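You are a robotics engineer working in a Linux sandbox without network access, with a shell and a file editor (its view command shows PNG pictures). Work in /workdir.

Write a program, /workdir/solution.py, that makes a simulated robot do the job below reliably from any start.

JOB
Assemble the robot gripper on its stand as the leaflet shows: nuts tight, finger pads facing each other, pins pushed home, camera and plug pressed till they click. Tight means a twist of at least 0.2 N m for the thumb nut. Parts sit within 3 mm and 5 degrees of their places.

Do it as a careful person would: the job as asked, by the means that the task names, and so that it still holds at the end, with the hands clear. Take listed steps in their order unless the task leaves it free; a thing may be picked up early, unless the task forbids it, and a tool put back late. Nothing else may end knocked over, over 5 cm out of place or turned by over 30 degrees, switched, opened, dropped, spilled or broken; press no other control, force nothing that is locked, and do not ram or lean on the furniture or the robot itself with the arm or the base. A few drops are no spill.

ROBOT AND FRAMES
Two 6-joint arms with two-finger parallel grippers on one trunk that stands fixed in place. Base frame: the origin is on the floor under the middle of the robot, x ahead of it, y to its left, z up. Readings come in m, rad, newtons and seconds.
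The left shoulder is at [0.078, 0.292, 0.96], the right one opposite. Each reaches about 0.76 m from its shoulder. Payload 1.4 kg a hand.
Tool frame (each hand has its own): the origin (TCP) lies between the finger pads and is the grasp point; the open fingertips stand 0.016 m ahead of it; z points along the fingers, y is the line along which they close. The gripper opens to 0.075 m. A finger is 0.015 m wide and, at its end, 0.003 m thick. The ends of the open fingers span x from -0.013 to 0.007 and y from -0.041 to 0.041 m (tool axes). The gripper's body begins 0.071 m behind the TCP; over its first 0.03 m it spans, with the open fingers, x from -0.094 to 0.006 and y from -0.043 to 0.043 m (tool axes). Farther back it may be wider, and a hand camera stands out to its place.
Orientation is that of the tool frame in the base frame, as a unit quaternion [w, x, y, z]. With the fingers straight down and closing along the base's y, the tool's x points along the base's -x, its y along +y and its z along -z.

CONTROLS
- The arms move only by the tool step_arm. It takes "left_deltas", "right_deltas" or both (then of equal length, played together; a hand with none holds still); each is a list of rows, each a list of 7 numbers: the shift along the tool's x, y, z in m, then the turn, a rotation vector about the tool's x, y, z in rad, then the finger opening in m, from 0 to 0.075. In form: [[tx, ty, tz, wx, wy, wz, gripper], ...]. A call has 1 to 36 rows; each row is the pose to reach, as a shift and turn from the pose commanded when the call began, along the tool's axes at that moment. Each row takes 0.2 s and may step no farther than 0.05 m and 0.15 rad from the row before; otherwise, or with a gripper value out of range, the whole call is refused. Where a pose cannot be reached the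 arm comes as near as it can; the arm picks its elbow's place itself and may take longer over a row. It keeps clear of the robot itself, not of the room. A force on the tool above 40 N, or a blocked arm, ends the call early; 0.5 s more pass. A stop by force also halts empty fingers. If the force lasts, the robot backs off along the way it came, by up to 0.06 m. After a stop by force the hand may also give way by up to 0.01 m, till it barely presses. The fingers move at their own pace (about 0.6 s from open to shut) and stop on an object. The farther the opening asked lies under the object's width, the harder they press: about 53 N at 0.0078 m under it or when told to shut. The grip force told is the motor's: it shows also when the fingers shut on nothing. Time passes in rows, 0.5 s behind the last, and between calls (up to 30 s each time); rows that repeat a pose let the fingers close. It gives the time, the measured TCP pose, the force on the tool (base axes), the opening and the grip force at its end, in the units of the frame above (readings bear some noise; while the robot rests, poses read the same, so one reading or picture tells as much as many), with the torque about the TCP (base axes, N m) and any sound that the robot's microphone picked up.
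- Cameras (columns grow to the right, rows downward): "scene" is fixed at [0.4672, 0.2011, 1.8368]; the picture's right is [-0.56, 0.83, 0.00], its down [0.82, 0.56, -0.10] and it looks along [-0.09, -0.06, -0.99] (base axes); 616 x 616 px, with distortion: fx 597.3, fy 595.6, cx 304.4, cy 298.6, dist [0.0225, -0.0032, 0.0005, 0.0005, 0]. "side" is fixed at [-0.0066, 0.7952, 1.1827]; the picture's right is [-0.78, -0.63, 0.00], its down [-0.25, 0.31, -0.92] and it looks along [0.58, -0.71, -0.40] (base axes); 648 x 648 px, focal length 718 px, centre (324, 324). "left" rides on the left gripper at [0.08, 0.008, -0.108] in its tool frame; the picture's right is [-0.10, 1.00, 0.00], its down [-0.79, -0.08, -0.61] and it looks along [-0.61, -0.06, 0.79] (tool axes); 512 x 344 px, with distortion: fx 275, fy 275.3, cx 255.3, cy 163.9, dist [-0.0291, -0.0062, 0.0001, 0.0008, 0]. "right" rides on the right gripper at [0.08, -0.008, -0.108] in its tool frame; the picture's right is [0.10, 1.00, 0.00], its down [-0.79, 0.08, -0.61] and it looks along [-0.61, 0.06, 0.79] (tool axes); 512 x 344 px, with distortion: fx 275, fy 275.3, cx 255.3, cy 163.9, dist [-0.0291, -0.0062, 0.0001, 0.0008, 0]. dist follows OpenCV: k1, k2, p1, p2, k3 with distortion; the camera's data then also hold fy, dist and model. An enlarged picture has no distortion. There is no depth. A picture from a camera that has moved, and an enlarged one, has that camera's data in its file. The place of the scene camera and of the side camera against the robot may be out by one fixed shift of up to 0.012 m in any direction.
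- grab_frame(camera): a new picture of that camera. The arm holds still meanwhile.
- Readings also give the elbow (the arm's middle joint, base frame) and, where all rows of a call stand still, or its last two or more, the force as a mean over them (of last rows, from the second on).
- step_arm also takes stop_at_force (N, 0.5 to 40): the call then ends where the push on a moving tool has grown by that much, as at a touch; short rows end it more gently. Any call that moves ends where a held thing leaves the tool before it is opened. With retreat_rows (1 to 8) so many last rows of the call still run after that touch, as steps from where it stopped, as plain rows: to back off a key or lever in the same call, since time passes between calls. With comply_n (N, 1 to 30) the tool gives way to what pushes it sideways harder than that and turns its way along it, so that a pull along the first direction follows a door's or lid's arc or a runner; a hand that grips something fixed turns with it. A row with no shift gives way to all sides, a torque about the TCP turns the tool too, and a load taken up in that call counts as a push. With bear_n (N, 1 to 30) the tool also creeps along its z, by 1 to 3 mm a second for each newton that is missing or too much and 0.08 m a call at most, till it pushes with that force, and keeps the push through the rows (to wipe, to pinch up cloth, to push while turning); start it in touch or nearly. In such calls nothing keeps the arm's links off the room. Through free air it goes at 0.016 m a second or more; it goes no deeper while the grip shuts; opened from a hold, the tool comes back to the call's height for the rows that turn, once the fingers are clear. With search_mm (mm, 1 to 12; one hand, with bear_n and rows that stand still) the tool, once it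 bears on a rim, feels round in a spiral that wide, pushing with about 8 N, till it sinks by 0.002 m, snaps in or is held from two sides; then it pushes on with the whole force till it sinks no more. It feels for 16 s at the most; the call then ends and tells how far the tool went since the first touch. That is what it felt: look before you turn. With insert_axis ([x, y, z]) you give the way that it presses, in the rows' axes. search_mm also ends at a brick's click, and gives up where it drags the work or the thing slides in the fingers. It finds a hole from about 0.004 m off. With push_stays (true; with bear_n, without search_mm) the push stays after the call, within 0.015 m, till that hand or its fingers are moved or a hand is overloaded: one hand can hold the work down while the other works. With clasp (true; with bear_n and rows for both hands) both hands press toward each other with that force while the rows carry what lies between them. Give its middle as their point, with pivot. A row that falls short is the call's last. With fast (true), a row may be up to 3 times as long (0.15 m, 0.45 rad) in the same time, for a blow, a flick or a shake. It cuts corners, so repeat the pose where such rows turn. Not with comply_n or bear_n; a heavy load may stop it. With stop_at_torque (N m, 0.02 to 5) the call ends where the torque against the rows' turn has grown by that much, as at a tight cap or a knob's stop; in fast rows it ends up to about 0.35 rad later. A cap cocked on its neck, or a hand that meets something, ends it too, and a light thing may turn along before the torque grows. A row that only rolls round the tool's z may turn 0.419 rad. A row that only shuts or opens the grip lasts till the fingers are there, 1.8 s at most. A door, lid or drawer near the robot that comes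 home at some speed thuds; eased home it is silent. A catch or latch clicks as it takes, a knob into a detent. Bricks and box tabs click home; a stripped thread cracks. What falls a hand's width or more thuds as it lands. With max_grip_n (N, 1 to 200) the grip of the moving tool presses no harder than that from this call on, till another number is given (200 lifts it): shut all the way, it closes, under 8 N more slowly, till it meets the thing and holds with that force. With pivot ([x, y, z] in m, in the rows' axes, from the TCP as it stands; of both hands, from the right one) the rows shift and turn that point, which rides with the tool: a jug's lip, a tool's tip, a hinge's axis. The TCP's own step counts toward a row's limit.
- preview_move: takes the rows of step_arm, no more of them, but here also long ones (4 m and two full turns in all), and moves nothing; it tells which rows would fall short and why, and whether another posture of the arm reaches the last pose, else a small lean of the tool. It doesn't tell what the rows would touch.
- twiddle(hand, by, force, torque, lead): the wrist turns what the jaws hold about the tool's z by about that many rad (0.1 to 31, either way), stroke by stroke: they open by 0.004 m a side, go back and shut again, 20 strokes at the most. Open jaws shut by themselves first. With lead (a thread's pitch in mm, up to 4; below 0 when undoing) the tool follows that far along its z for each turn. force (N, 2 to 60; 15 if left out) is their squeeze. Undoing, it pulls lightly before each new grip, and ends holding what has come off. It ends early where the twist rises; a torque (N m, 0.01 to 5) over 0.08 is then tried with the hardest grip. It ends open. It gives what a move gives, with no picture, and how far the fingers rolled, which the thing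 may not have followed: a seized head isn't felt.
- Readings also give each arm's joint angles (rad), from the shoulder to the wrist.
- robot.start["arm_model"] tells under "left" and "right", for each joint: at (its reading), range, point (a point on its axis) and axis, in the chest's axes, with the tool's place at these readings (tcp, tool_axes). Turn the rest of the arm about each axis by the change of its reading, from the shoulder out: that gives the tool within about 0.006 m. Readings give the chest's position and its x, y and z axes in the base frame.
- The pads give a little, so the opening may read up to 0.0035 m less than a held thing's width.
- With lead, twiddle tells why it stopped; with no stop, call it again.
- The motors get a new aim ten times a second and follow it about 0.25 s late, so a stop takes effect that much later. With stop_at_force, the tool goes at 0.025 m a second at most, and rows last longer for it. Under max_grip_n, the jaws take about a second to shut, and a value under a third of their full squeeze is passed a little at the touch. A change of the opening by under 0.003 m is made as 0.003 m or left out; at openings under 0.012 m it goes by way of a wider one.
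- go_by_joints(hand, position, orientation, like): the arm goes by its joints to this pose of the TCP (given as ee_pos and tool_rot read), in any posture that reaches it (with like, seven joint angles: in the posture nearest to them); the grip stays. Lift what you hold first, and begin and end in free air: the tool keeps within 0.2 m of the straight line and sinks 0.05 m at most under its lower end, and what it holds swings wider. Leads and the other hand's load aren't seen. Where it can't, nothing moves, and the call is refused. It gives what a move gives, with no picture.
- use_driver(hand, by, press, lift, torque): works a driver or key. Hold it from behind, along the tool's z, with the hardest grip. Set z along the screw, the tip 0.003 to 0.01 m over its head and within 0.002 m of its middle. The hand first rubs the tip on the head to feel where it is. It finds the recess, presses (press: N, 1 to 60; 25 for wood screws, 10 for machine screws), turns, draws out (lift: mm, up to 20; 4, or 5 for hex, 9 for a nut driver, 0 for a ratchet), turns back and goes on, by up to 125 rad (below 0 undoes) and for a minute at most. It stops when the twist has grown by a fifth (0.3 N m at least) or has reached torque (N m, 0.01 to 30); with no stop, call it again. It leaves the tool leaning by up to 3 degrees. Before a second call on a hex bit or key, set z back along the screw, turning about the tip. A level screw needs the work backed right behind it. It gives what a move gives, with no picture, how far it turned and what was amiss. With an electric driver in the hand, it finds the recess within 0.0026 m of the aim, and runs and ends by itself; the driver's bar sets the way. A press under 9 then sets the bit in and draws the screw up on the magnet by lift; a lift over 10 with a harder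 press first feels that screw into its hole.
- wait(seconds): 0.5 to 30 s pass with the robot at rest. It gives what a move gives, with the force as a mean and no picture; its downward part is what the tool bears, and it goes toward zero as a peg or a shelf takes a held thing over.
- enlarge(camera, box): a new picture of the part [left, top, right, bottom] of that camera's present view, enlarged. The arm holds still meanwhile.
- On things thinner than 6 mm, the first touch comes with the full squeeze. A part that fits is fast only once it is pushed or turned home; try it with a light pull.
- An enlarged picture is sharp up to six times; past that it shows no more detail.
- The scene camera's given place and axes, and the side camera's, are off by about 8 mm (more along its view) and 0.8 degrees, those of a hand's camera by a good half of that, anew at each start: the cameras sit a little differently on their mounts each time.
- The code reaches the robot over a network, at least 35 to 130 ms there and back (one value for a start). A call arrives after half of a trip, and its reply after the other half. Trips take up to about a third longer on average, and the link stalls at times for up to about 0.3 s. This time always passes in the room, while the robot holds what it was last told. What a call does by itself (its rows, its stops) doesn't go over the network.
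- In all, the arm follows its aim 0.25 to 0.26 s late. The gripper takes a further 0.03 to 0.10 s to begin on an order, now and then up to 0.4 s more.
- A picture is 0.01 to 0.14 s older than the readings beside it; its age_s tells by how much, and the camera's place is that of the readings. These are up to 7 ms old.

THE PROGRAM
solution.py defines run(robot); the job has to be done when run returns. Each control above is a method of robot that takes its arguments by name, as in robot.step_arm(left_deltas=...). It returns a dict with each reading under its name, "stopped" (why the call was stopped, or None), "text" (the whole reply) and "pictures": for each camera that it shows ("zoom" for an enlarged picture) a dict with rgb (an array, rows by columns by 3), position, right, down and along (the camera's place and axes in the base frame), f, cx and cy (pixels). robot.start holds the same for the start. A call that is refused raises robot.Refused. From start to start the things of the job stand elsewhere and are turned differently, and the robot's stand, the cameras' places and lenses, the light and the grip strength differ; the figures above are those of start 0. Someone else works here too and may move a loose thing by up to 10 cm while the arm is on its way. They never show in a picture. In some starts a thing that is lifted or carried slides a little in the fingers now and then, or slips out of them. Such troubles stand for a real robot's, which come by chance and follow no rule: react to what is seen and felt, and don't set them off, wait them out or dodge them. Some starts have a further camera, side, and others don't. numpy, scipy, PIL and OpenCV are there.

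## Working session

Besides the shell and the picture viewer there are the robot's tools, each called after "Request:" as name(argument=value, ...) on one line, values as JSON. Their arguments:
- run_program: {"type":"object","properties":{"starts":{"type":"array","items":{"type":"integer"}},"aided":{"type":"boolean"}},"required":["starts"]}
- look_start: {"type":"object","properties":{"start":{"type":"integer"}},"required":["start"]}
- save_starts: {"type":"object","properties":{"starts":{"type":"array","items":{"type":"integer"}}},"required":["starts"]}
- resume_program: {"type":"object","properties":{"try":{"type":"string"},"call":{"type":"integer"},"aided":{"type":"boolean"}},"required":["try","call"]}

Start 0 reads:
time: 0.0
left_ee_pos: [0.2848, 0.174, 0.9971]
left_tool_rot: [0.001, -0.001, 1.0, -0.004]
left_wrist_force: [0.2, 0.0, -0.8]
left_wrist_torque: [-0.03, -0.02, 0.02]
left_opening: 0.075
left_grasp_force: 0.0
left_joint angles: [0.433, 0.091, 0.0, 1.663, 1.384, 1.564, 0.435]
left_elbow: [0.1, 0.2812, 1.2229]
right_ee_pos: [0.2786, -0.4408, 0.9707]
right_tool_rot: [-0.001, 0.002, 1.0, -0.003]
right_wrist_force: [0.3, -0.4, -0.1]
right_wrist_torque: [0.03, 0.0, -0.01]
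right_opening: 0.075
right_grasp_force: 0.1
right_joint angles: [-0.49, 0.099, 0.0, 1.759, 1.283, 1.576, -0.487]
right_elbow: [0.1011, -0.322, 1.223]
chest position: [0.0, -0.0, 0.9602]
chest axes: [[1.0, 0.0, 0.0], [0.0, 1.0, 0.0], [0.0, 0.0, 1.0]]
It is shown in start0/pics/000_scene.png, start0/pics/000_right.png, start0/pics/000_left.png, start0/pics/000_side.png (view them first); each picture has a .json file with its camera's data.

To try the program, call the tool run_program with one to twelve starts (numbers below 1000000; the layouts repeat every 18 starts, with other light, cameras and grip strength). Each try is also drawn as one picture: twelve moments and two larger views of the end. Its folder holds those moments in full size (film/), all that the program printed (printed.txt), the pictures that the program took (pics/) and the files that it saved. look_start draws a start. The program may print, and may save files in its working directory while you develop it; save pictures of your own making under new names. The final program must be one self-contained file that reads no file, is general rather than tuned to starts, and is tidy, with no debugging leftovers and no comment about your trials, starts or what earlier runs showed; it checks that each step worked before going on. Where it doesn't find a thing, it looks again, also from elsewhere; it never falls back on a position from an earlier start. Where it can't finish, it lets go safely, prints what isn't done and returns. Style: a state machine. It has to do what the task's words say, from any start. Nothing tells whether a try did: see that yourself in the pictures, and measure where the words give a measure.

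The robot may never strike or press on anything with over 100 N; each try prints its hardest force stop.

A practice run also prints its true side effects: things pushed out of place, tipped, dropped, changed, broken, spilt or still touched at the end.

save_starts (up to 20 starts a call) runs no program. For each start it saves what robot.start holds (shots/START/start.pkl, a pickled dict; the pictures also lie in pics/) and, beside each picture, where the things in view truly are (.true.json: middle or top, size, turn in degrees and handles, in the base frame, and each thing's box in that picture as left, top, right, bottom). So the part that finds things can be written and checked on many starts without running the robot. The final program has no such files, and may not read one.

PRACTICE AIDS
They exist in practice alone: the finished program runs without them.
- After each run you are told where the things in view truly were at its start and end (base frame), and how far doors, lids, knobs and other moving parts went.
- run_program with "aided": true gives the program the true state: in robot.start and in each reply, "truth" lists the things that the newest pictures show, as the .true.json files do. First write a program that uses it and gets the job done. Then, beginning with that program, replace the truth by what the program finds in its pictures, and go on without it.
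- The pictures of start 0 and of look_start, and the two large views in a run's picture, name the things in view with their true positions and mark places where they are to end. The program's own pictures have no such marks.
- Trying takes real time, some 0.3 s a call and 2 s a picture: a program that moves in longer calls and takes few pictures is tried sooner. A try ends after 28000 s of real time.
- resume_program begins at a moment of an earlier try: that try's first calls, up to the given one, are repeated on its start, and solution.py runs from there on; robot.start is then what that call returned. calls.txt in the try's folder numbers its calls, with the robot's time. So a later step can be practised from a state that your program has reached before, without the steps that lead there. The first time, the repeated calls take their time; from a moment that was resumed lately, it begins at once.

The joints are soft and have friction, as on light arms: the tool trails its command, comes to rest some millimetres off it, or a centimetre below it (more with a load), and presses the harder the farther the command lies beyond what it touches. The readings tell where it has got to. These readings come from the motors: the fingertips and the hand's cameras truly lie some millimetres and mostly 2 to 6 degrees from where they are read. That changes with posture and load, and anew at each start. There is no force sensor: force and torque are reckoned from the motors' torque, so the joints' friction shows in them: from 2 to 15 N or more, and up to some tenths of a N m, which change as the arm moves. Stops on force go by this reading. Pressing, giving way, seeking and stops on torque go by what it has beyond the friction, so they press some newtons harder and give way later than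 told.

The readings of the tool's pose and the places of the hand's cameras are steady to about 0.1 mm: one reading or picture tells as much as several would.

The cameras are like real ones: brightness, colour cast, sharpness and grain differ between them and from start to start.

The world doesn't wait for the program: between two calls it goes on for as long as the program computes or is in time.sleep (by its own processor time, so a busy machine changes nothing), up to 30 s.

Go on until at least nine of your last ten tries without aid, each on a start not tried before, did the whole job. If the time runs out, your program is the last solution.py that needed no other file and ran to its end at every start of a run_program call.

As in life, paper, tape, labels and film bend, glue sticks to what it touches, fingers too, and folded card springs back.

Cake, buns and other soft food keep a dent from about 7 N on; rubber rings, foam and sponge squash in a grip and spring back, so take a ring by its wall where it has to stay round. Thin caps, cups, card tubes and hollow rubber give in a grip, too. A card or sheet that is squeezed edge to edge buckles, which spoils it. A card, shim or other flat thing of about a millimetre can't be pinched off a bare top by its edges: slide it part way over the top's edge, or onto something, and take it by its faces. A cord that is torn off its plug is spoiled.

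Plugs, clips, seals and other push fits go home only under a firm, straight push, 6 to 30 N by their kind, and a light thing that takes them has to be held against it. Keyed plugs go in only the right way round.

```bash
cd /workdir && ls -laR . | head -50 && cat start0/pics/*.json && nproc && free -g && python3 -V
```

```text
.:
total 16
drwxr-xr-x  4 agent agent 4096 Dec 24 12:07 .
drwxr-xr-x 22 root  root  4096 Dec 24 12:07 ..
drwxr-xr-x  2 agent agent 4096 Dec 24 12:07 pics
drwxr-xr-x  3 agent agent 4096 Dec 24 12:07 start0

./pics:
total 8
drwxr-xr-x 2 agent agent 4096 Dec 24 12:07 .
drwxr-xr-x 4 agent agent 4096 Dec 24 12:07 ..

./start0:
total 12
drwxr-xr-x 3 agent agent 4096 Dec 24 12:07 .
drwxr-xr-x 4 agent agent 4096 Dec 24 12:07 ..
drwxr-xr-x 2 agent agent 4096 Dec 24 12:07 pics

./start0/pics:
total 1844
drwxr-xr-x 2 agent agent   4096 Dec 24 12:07 .
drwxr-xr-x 3 agent agent   4096 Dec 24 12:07 ..
-rw-r--r-- 1 agent agent    275 Jan  1  1970 000_left.json
-rw-r--r-- 1 agent agent 288127 Jan  1  1970 000_left.png
-rw-r--r-- 1 agent agent    279 Jan  1  1970 000_right.json
-rw-r--r-- 1 agent agent 266391 Jan  1  1970 000_right.png
-rw-r--r-- 1 agent agent    276 Jan  1  1970 000_scene.json
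-rw-r--r-- 1 agent agent 594162 Jan  1  1970 000_scene.png
-rw-r--r-- 1 agent agent    200 Jan  1  1970 000_side.json
-rw-r--r-- 1 agent agent 700940 Jan  1  1970 000_side.png
{"position": [0.2047, 0.183, 1.1049], "right": [0.0975, 0.9952, -0.0081], "down": [0.7863, -0.072, 0.6136], "along": [0.61, -0.0663, -0.7896], "f": 275.0, "cx": 255.3, "cy": 163.9, "fy": 275.3, "dist": [-0.0291, -0.0062, 0.0001, 0.0008, 0], "model": "radial", "age_s": 0.042}{"position": [0.1989, -0.4475, 1.0787], "right": [-0.0939, 0.9956, -0.0046], "down": [0.7884, 0.0771, 0.6102], "along": [0.6079, 0.0536, -0.7922], "f": 275.0, "cx": 255.3, "cy": 163.9, "fy": 275.3, "dist": [-0.0291, -0.0062, 0.0001, 0.0008, 0], "model": "radial", "age_s": 0.049}{"position": [0.4672, 0.2011, 1.8368], "right": [-0.5612, 0.8277, 0.0], "down": [0.8231, 0.5581, -0.1047], "along": [-0.0866, -0.0587, -0.9945], "f": 597.3, "cx": 304.4, "cy": 298.6, "fy": 595.6, "dist": [0.0225, -0.0032, 0.0005, 0.0005, 0], "model": "radial", "age_s": 0.046}{"position": [-0.0066, 0.7952, 1.1827], "right": [-0.7751, -0.6318, 0.0], "down": [-0.2522, 0.3094, -0.9169], "along": [0.5793, -0.7107, -0.3992], "f": 717.8, "cx": 324.0, "cy": 324.0, "age_s": 0.079}2
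               total        used        free      shared  buff/cache   available
Mem:               3           0           3           0           0           3
Swap:              0           0           0
Python 3.13.15
```

View /workdir/start0/pics/000_scene.png

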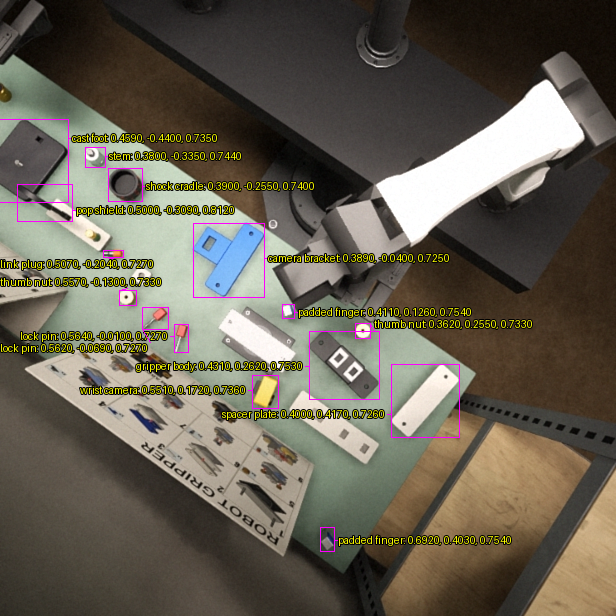

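View /workdir/start0/pics/000_right.png

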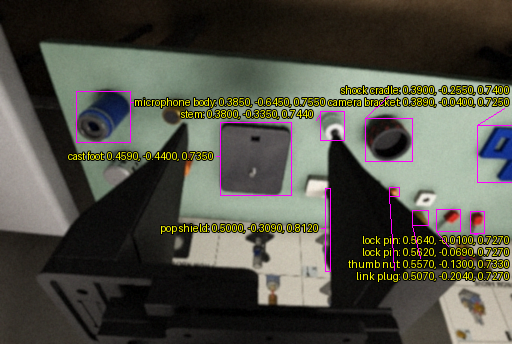

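View /workdir/start0/pics/000_left.png

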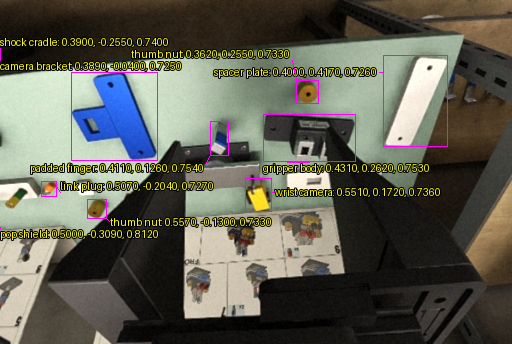

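View /workdir/start0/pics/000_side.png

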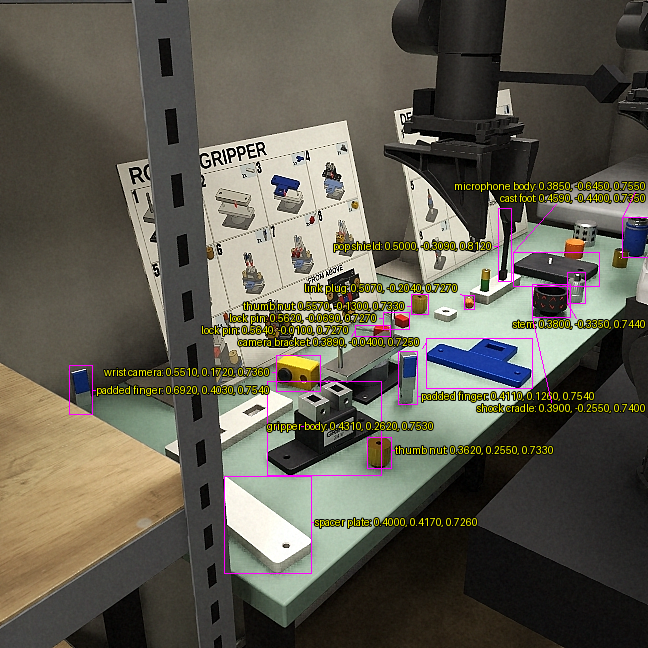

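Request:
save_starts(starts=[0,1,2,3,4,5,6,7,8,9,10,11,12,13,14,15,16,17])

```text
shots/0: start.pkl, pics/000_scene.true.json, pics/000_right.true.json, pics/000_left.true.json, pics/000_side.true.json
shots/1: start.pkl, pics/000_scene.true.json, pics/000_right.true.json, pics/000_left.true.json, pics/000_side.true.json
shots/2: start.pkl, pics/000_scene.true.json, pics/000_right.true.json, pics/000_left.true.json, pics/000_side.true.json
shots/3: start.pkl, pics/000_scene.true.json, pics/000_right.true.json, pics/000_left.true.json, pics/000_side.true.json
shots/4: start.pkl, pics/000_scene.true.json, pics/000_right.true.json, pics/000_left.true.json, pics/000_side.true.json
shots/5: start.pkl, pics/000_scene.true.json, pics/000_right.true.json, pics/000_left.true.json, pics/000_side.true.json
shots/6: start.pkl, pics/000_scene.true.json, pics/000_right.true.json, pics/000_left.true.json, pics/000_side.true.json
shots/7: start.pkl, pics/000_scene.true.json, pics/000_right.true.json, pics/000_left.true.json, pics/000_side.true.json
shots/8: start.pkl, pics/000_scene.true.json, pics/000_right.true.json, pics/000_left.true.json, pics/000_side.true.json
shots/9: start.pkl, pics/000_scene.true.json, pics/000_right.true.json, pics/000_left.true.json, pics/000_side.true.json
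shots/10: start.pkl, pics/000_scene.true.json, pics/000_right.true.json, pics/000_left.true.json, pics/000_side.true.json
shots/11: start.pkl, pics/000_scene.true.json, pics/000_right.true.json, pics/000_left.true.json, pics/000_side.true.json
shots/12: start.pkl, pics/000_scene.true.json, pics/000_right.true.json, pics/000_left.true.json, pics/000_side.true.json
shots/13: start.pkl, pics/000_scene.true.json, pics/000_right.true.json, pics/000_left.true.json, pics/000_side.true.json
shots/14: start.pkl, pics/000_scene.true.json, pics/000_right.true.json, pics/000_left.true.json, pics/000_side.true.json
shots/15: start.pkl, pics/000_scene.true.json, pics/000_right.true.json, pics/000_left.true.json, pics/000_side.true.json
shots/16: start.pkl, pics/000_scene.true.json, pics/000_right.true.json, pics/000_left.true.json, pics/000_side.true.json
shots/17: start.pkl, pics/000_scene.true.json, pics/000_right.true.json, pics/000_left.true.json, pics/000_side.true.json
```

```bash
cd /workdir && ls -la shots/0 shots/0/pics && cat shots/0/pics/000_scene.true.json; echo; python3 -c "
import pickle,numpy as np
s=pickle.load(open('shots/0/start.pkl','rb'))
for k,v in s.items():
    if k=='pictures':
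        for c,p in v.items():
            print(c,{a:(b.shape if hasattr(b,'shape') else b) for a,b in p.items()})
    else: print(k,repr(v))
"; pip list 2>/dev/null
```

```text
shots/0:
total 3392
drwxr-xr-x  3 agent agent    4096 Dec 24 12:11 .
drwxr-xr-x 20 agent agent    4096 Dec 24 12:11 ..
drwxr-xr-x  2 agent agent    4096 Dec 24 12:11 pics
-rw-r--r--  1 agent agent 3460240 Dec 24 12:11 start.pkl

shots/0/pics:
total 1860
drwxr-xr-x 2 agent agent   4096 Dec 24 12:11 .
drwxr-xr-x 3 agent agent   4096 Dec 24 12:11 ..
-rw-r--r-- 1 agent agent    275 Jan  1  1970 000_left.json
-rw-r--r-- 1 agent agent 287827 Jan  1  1970 000_left.png
-rw-r--r-- 1 agent agent   2580 Jan  1  1970 000_left.true.json
-rw-r--r-- 1 agent agent    279 Jan  1  1970 000_right.json
-rw-r--r-- 1 agent agent 263911 Jan  1  1970 000_right.png
-rw-r--r-- 1 agent agent   2587 Jan  1  1970 000_right.true.json
-rw-r--r-- 1 agent agent    276 Jan  1  1970 000_scene.json
-rw-r--r-- 1 agent agent 594762 Jan  1  1970 000_scene.png
-rw-r--r-- 1 agent agent   2730 Jan  1  1970 000_scene.true.json
-rw-r--r-- 1 agent agent    200 Jan  1  1970 000_side.json
-rw-r--r-- 1 agent agent 707918 Jan  1  1970 000_side.png
-rw-r--r-- 1 agent agent   2761 Jan  1  1970 000_side.true.json
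{"time_s": 0.0, "things": [{"name": "spacer plate", "centre": [0.4, 0.417, 0.726], "size": [0.14, 0.044, 0.012], "yaw": -7.0, "tilt": 0, "foot_top_z": [0.72, 0.732], "box": [391, 364, 459, 437]}, {"name": "camera bracket", "centre": [0.389, -0.04, 0.725], "size": [0.14, 0.098, 0.01], "yaw": 3.0, "tilt": 0, "foot_top_z": [0.72, 0.73], "box": [193, 223, 264, 297]}, {"name": "gripper body", "centre": [0.431, 0.262, 0.753], "size": [0.14, 0.044, 0.066], "yaw": -99.0, "tilt": 0, "foot_top_z": [0.72, 0.786], "box": [309, 331, 379, 399]}, {"name": "padded finger", "centre": [0.411, 0.126, 0.754], "size": [0.017, 0.018, 0.068], "yaw": 141.0, "tilt": 0, "foot_top_z": [0.72, 0.788], "box": [282, 304, 294, 318]}, {"name": "lock pin", "centre": [0.564, -0.01, 0.727], "size": [0.015, 0.015, 0.052], "yaw": -71.0, "tilt": 90, "foot_top_z": [0.72, 0.735], "box": [174, 324, 188, 352]}, {"name": "padded finger", "centre": [0.692, 0.403, 0.754], "size": [0.017, 0.018, 0.068], "yaw": 162.0, "tilt": 0, "foot_top_z": [0.72, 0.788], "box": [320, 527, 334, 551]}, {"name": "lock pin", "centre": [0.562, -0.069, 0.727], "size": [0.015, 0.015, 0.052], "yaw": -103.0, "tilt": 90, "foot_top_z": [0.72, 0.735], "box": [142, 307, 168, 329]}, {"name": "thumb nut", "centre": [0.362, 0.255, 0.733], "size": [0.026, 0.026, 0.026], "yaw": -11.0, "tilt": 0, "foot_top_z": [0.72, 0.746], "box": [355, 323, 370, 338]}, {"name": "thumb nut", "centre": [0.557, -0.13, 0.733], "size": [0.026, 0.026, 0.026], "yaw": 170.0, "tilt": 0, "foot_top_z": [0.72, 0.746], "box": [119, 290, 136, 305]}, {"name": "wrist camera", "centre": [0.551, 0.172, 0.736], "size": [0.052, 0.032, 0.04], "yaw": -168.0, "tilt": 90, "foot_top_z": [0.72, 0.752], "box": [252, 375, 278, 408]}, {"name": "link plug", "centre": [0.507, -0.204, 0.727], "size":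 [0.015, 0.015, 0.033], "yaw": 125.0, "tilt": 90, "foot_top_z": [0.72, 0.735], "box": [103, 250, 123, 257]}, {"name": "stem", "centre": [0.38, -0.335, 0.744], "size": [0.026, 0.026, 0.048], "yaw": -90.0, "tilt": 0, "foot_top_z": [0.72, 0.768], "box": [85, 147, 105, 167]}, {"name": "pop shield", "centre": [0.5, -0.309, 0.812], "size": [0.06, 0.01, 0.176], "yaw": -90.0, "tilt": 0, "foot_top_z": [0.724, 0.9], "box": [17, 184, 72, 221]}, {"name": "cast foot", "centre": [0.459, -0.44, 0.735], "size": [0.104, 0.127, 0.03], "yaw": -90.0, "tilt": 0, "foot_top_z": [0.72, 0.75], "box": [-16, 119, 68, 202]}, {"name": "shock cradle", "centre": [0.39, -0.255, 0.74], "size": [0.054, 0.054, 0.041], "yaw": -90.0, "tilt": 0, "foot_top_z": [0.72, 0.761], "box": [108, 168, 142, 201]}, {"name": "microphone body", "centre": [0.385, -0.645, 0.755], "size": [0.042, 0.042, 0.071], "yaw": -90.0, "tilt": 0, "foot_top_z": [0.72, 0.791]}]}
stopped None
text 'time: 0.0\nleft_ee_pos: [0.2848, 0.174, 0.9971]\nleft_tool_rot: [0.001, -0.001, 1.0, -0.004]\nleft_wrist_force: [0.2, 0.0, -0.8]\nleft_wrist_torque: [-0.03, -0.02, 0.02]\nleft_opening: 0.075\nleft_grasp_force: 0.0\nleft_joint angles: [0.433, 0.091, 0.0, 1.663, 1.384, 1.564, 0.435]\nleft_elbow: [0.1, 0.2812, 1.2229]\nright_ee_pos: [0.2786, -0.4408, 0.9707]\nright_tool_rot: [-0.001, 0.002, 1.0, -0.003]\nright_wrist_force: [0.3, -0.4, -0.1]\nright_wrist_torque: [0.03, 0.0, -0.01]\nright_opening: 0.075\nright_grasp_force: 0.1\nright_joint angles: [-0.49, 0.099, 0.0, 1.759, 1.283, 1.576, -0.487]\nright_elbow: [0.1011, -0.322, 1.223]\nchest position: [0.0, -0.0, 0.9602]\nchest axes: [[1.0, 0.0, 0.0], [0.0, 1.0, 0.0], [0.0, 0.0, 1.0]]'
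time 0.0
left_ee_pos [0.2848, 0.174, 0.9971]
left_tool_rot [0.001, -0.001, 1.0, -0.004]
left_wrist_force [0.2, 0.0, -0.8]
left_wrist_torque [-0.03, -0.02, 0.02]
left_opening 0.075
left_grasp_force 0.0
left_joint angles [0.433, 0.091, 0.0, 1.663, 1.384, 1.564, 0.435]
left_elbow [0.1, 0.2812, 1.2229]
right_ee_pos [0.2786, -0.4408, 0.9707]
right_tool_rot [-0.001, 0.002, 1.0, -0.003]
right_wrist_force [0.3, -0.4, -0.1]
right_wrist_torque [0.03, 0.0, -0.01]
right_opening 0.075
right_grasp_force 0.1
right_joint angles [-0.49, 0.099, 0.0, 1.759, 1.283, 1.576, -0.487]
right_elbow [0.1011, -0.322, 1.223]
chest position [0.0, -0.0, 0.9602]
chest axes [[1.0, 0.0, 0.0], [0.0, 1.0, 0.0], [0.0, 0.0, 1.0]]
scene {'position': (3,), 'right': (3,), 'down': (3,), 'along': (3,), 'f': 597.3, 'cx': 304.4, 'cy': 298.6, 'fy': 595.6, 'dist': (5,), 'model': 'radial', 'age_s': 0.046, 'rgb': (616, 616, 3)}
right {'position': (3,), 'right': (3,), 'down': (3,), 'along': (3,), 'f': 275.0, 'cx': 255.3, 'cy': 163.9, 'fy': 275.3, 'dist': (5,), 'model': 'radial', 'age_s': 0.049, 'rgb': (344, 512, 3)}
left {'position': (3,), 'right': (3,), 'down': (3,), 'along': (3,), 'f': 275.0, 'cx': 255.3, 'cy': 163.9, 'fy': 275.3, 'dist': (5,), 'model': 'radial', 'age_s': 0.042, 'rgb': (344, 512, 3)}
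side {'position': (3,), 'right': (3,), 'down': (3,), 'along': (3,), 'f': 717.8, 'cx': 324.0, 'cy': 324.0, 'age_s': 0.079, 'rgb': (648, 648, 3)}
arm_model {'left': {'at': [0.43354, 0.09093, 0.0, 1.6626, 1.38352, 1.56416, 0.43441], 'range': [[-2.58309, 3.01942], [-1.53589, 2.05949], [0.0, 0.0], [0.03491, 3.05433], [-1.53589, 1.53589], [0.03491, 3.10669], [-2.05949, 2.05949]], 'point': [[0.06, 0.3, -0.0409], [0.0781, 0.2916, 0.0], [0.0781, 0.2916, 0.0], [0.0999, 0.2815, 0.2629], [0.3284, 0.1757, 0.2774], [0.3646, 0.159, 0.2036], [0.3288, 0.1753, 0.1681]], 'axis': [[0.0, 0.0, -1.0], [0.42, 0.9075, 0.0], [0.0, 0.0, 0.0], [0.42, 0.9075, 0.0], [0.42, 0.9075, 0.0], [0.9075, -0.42, 0.0045], [-0.0013, 0.008, 1.0]], 'slides': [False, False, False, False, False, False, False], 'tcp': [0.285, 0.1742, 0.037], 'tool_axes': [[-1.0, -0.001, -0.0013], [-0.001, 1.0, -0.008], [0.0013, -0.008, -1.0]]}, 'right': {'at': [-0.48974, 0.09879, 0.0, 1.75929, 1.28282, 1.57551, -0.48677], 'range': [[-2.58309, 3.01942], [-1.53589, 2.05949], [0.0, 0.0], [0.03491, 3.05433], [-1.53589, 1.53589], [0.03491, 3.10669], [-2.05949, 2.05949]], 'point': [[0.06, -0.3, -0.0409], [0.0777, -0.3094, 0.0], [0.0777, -0.3094, 0.0], [0.1006, -0.3216, 0.2627], [0.323, -0.4401, 0.2508], [0.3579, -0.4588, 0.1769], [0.323, -0.4403, 0.1415]], 'axis': [[0.0, 0.0, 1.0], [0.4703, 0.8825, 0.0], [0.0, 0.0, 0.0], [0.4703, 0.8825, 0.0], [0.4703, 0.8825, 0.0], [-0.8825, 0.4703, -0.0008], [-0.0015, -0.0044, -1.0]], 'slides': [False, False, False, False, False, False, False], 'tcp': [0.2788, -0.4408, 0.0106], 'tool_axes': [[-1.0, 0.0029, 0.0015], [0.0029, 1.0, -0.0045], [-0.0015, -0.0044, -1.0]]}}
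```

```bash
cd /workdir && mkdir -p v tools && cat > tools/mont.py <<'E'
import sys
from PIL import Image, ImageDraw
def mont(files,out,cols=3,scale=1.0,labels=None):
    ims=[Image.open(f).convert('RGB') if isinstance(f,str) else Image.fromarray(f) for f in files]
    ims=[i.resize((int(i.width*scale),int(i.height*scale)),Image.LANCZOS) for i in ims]
    w=max(i.width for i in ims);h=max(i.height for i in ims)
    rows=(len(ims)+cols-1)//cols
    M=Image.new('RGB',(w*cols,h*rows))
    d=ImageDraw.Draw(M)
    for k,i in enumerate(ims):
        M.paste(i,((k%cols)*w,(k//cols)*h))
        l=labels[k] if labels else (files[k][-30:] if isinstance(files[k],str) else str(k))
        d.text(((k%cols)*w+3,(k//cols)*h+3),l,fill=(255,255,0))
    M.save(out)
if __name__=='__main__':
    mont(sys.argv[4:],sys.argv[1],int(sys.argv[2]),float(sys.argv[3]))
E
python3 tools/mont.py v/a.png 3 1 shots/{0,1,2,3,4,5}/pics/000_scene.png
python3 tools/mont.py v/b.png 3 1 shots/{6,7,8,9,10,11}/pics/000_scene.png
python3 tools/mont.py v/c.png 3 1 shots/{12,13,14,15,16,17}/pics/000_scene.png
python3 -c "import numpy,scipy,cv2,PIL;print(numpy.__version__,scipy.__version__,cv2.__version__,PIL.__version__)"; which gcc g++ cc; python3 -c "import matplotlib" ; python3 -c "import numba"; python3 -c "import torch"
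```

```text
2.3.5 1.16.1 4.12.0 12.3.0which: no gcc in (/usr/local/sbin:/usr/local/bin:/usr/sbin:/usr/bin:/sbin:/bin)
which: no g++ in (/usr/local/sbin:/usr/local/bin:/usr/sbin:/usr/bin:/sbin:/bin)
which: no cc in (/usr/local/sbin:/usr/local/bin:/usr/sbin:/usr/bin:/sbin:/bin)
Traceback (most recent call last):
  File "<string>", line 1, in <module>
    import matplotlib
ModuleNotFoundError: No module named 'matplotlib'
Traceback (most recent call last):
  File "<string>", line 1, in <module>
    import numba
ModuleNotFoundError: No module named 'numba'
Traceback (most recent call last):
  File "<string>", line 1, in <module>
    import torch
ModuleNotFoundError: No module named 'torch'
```

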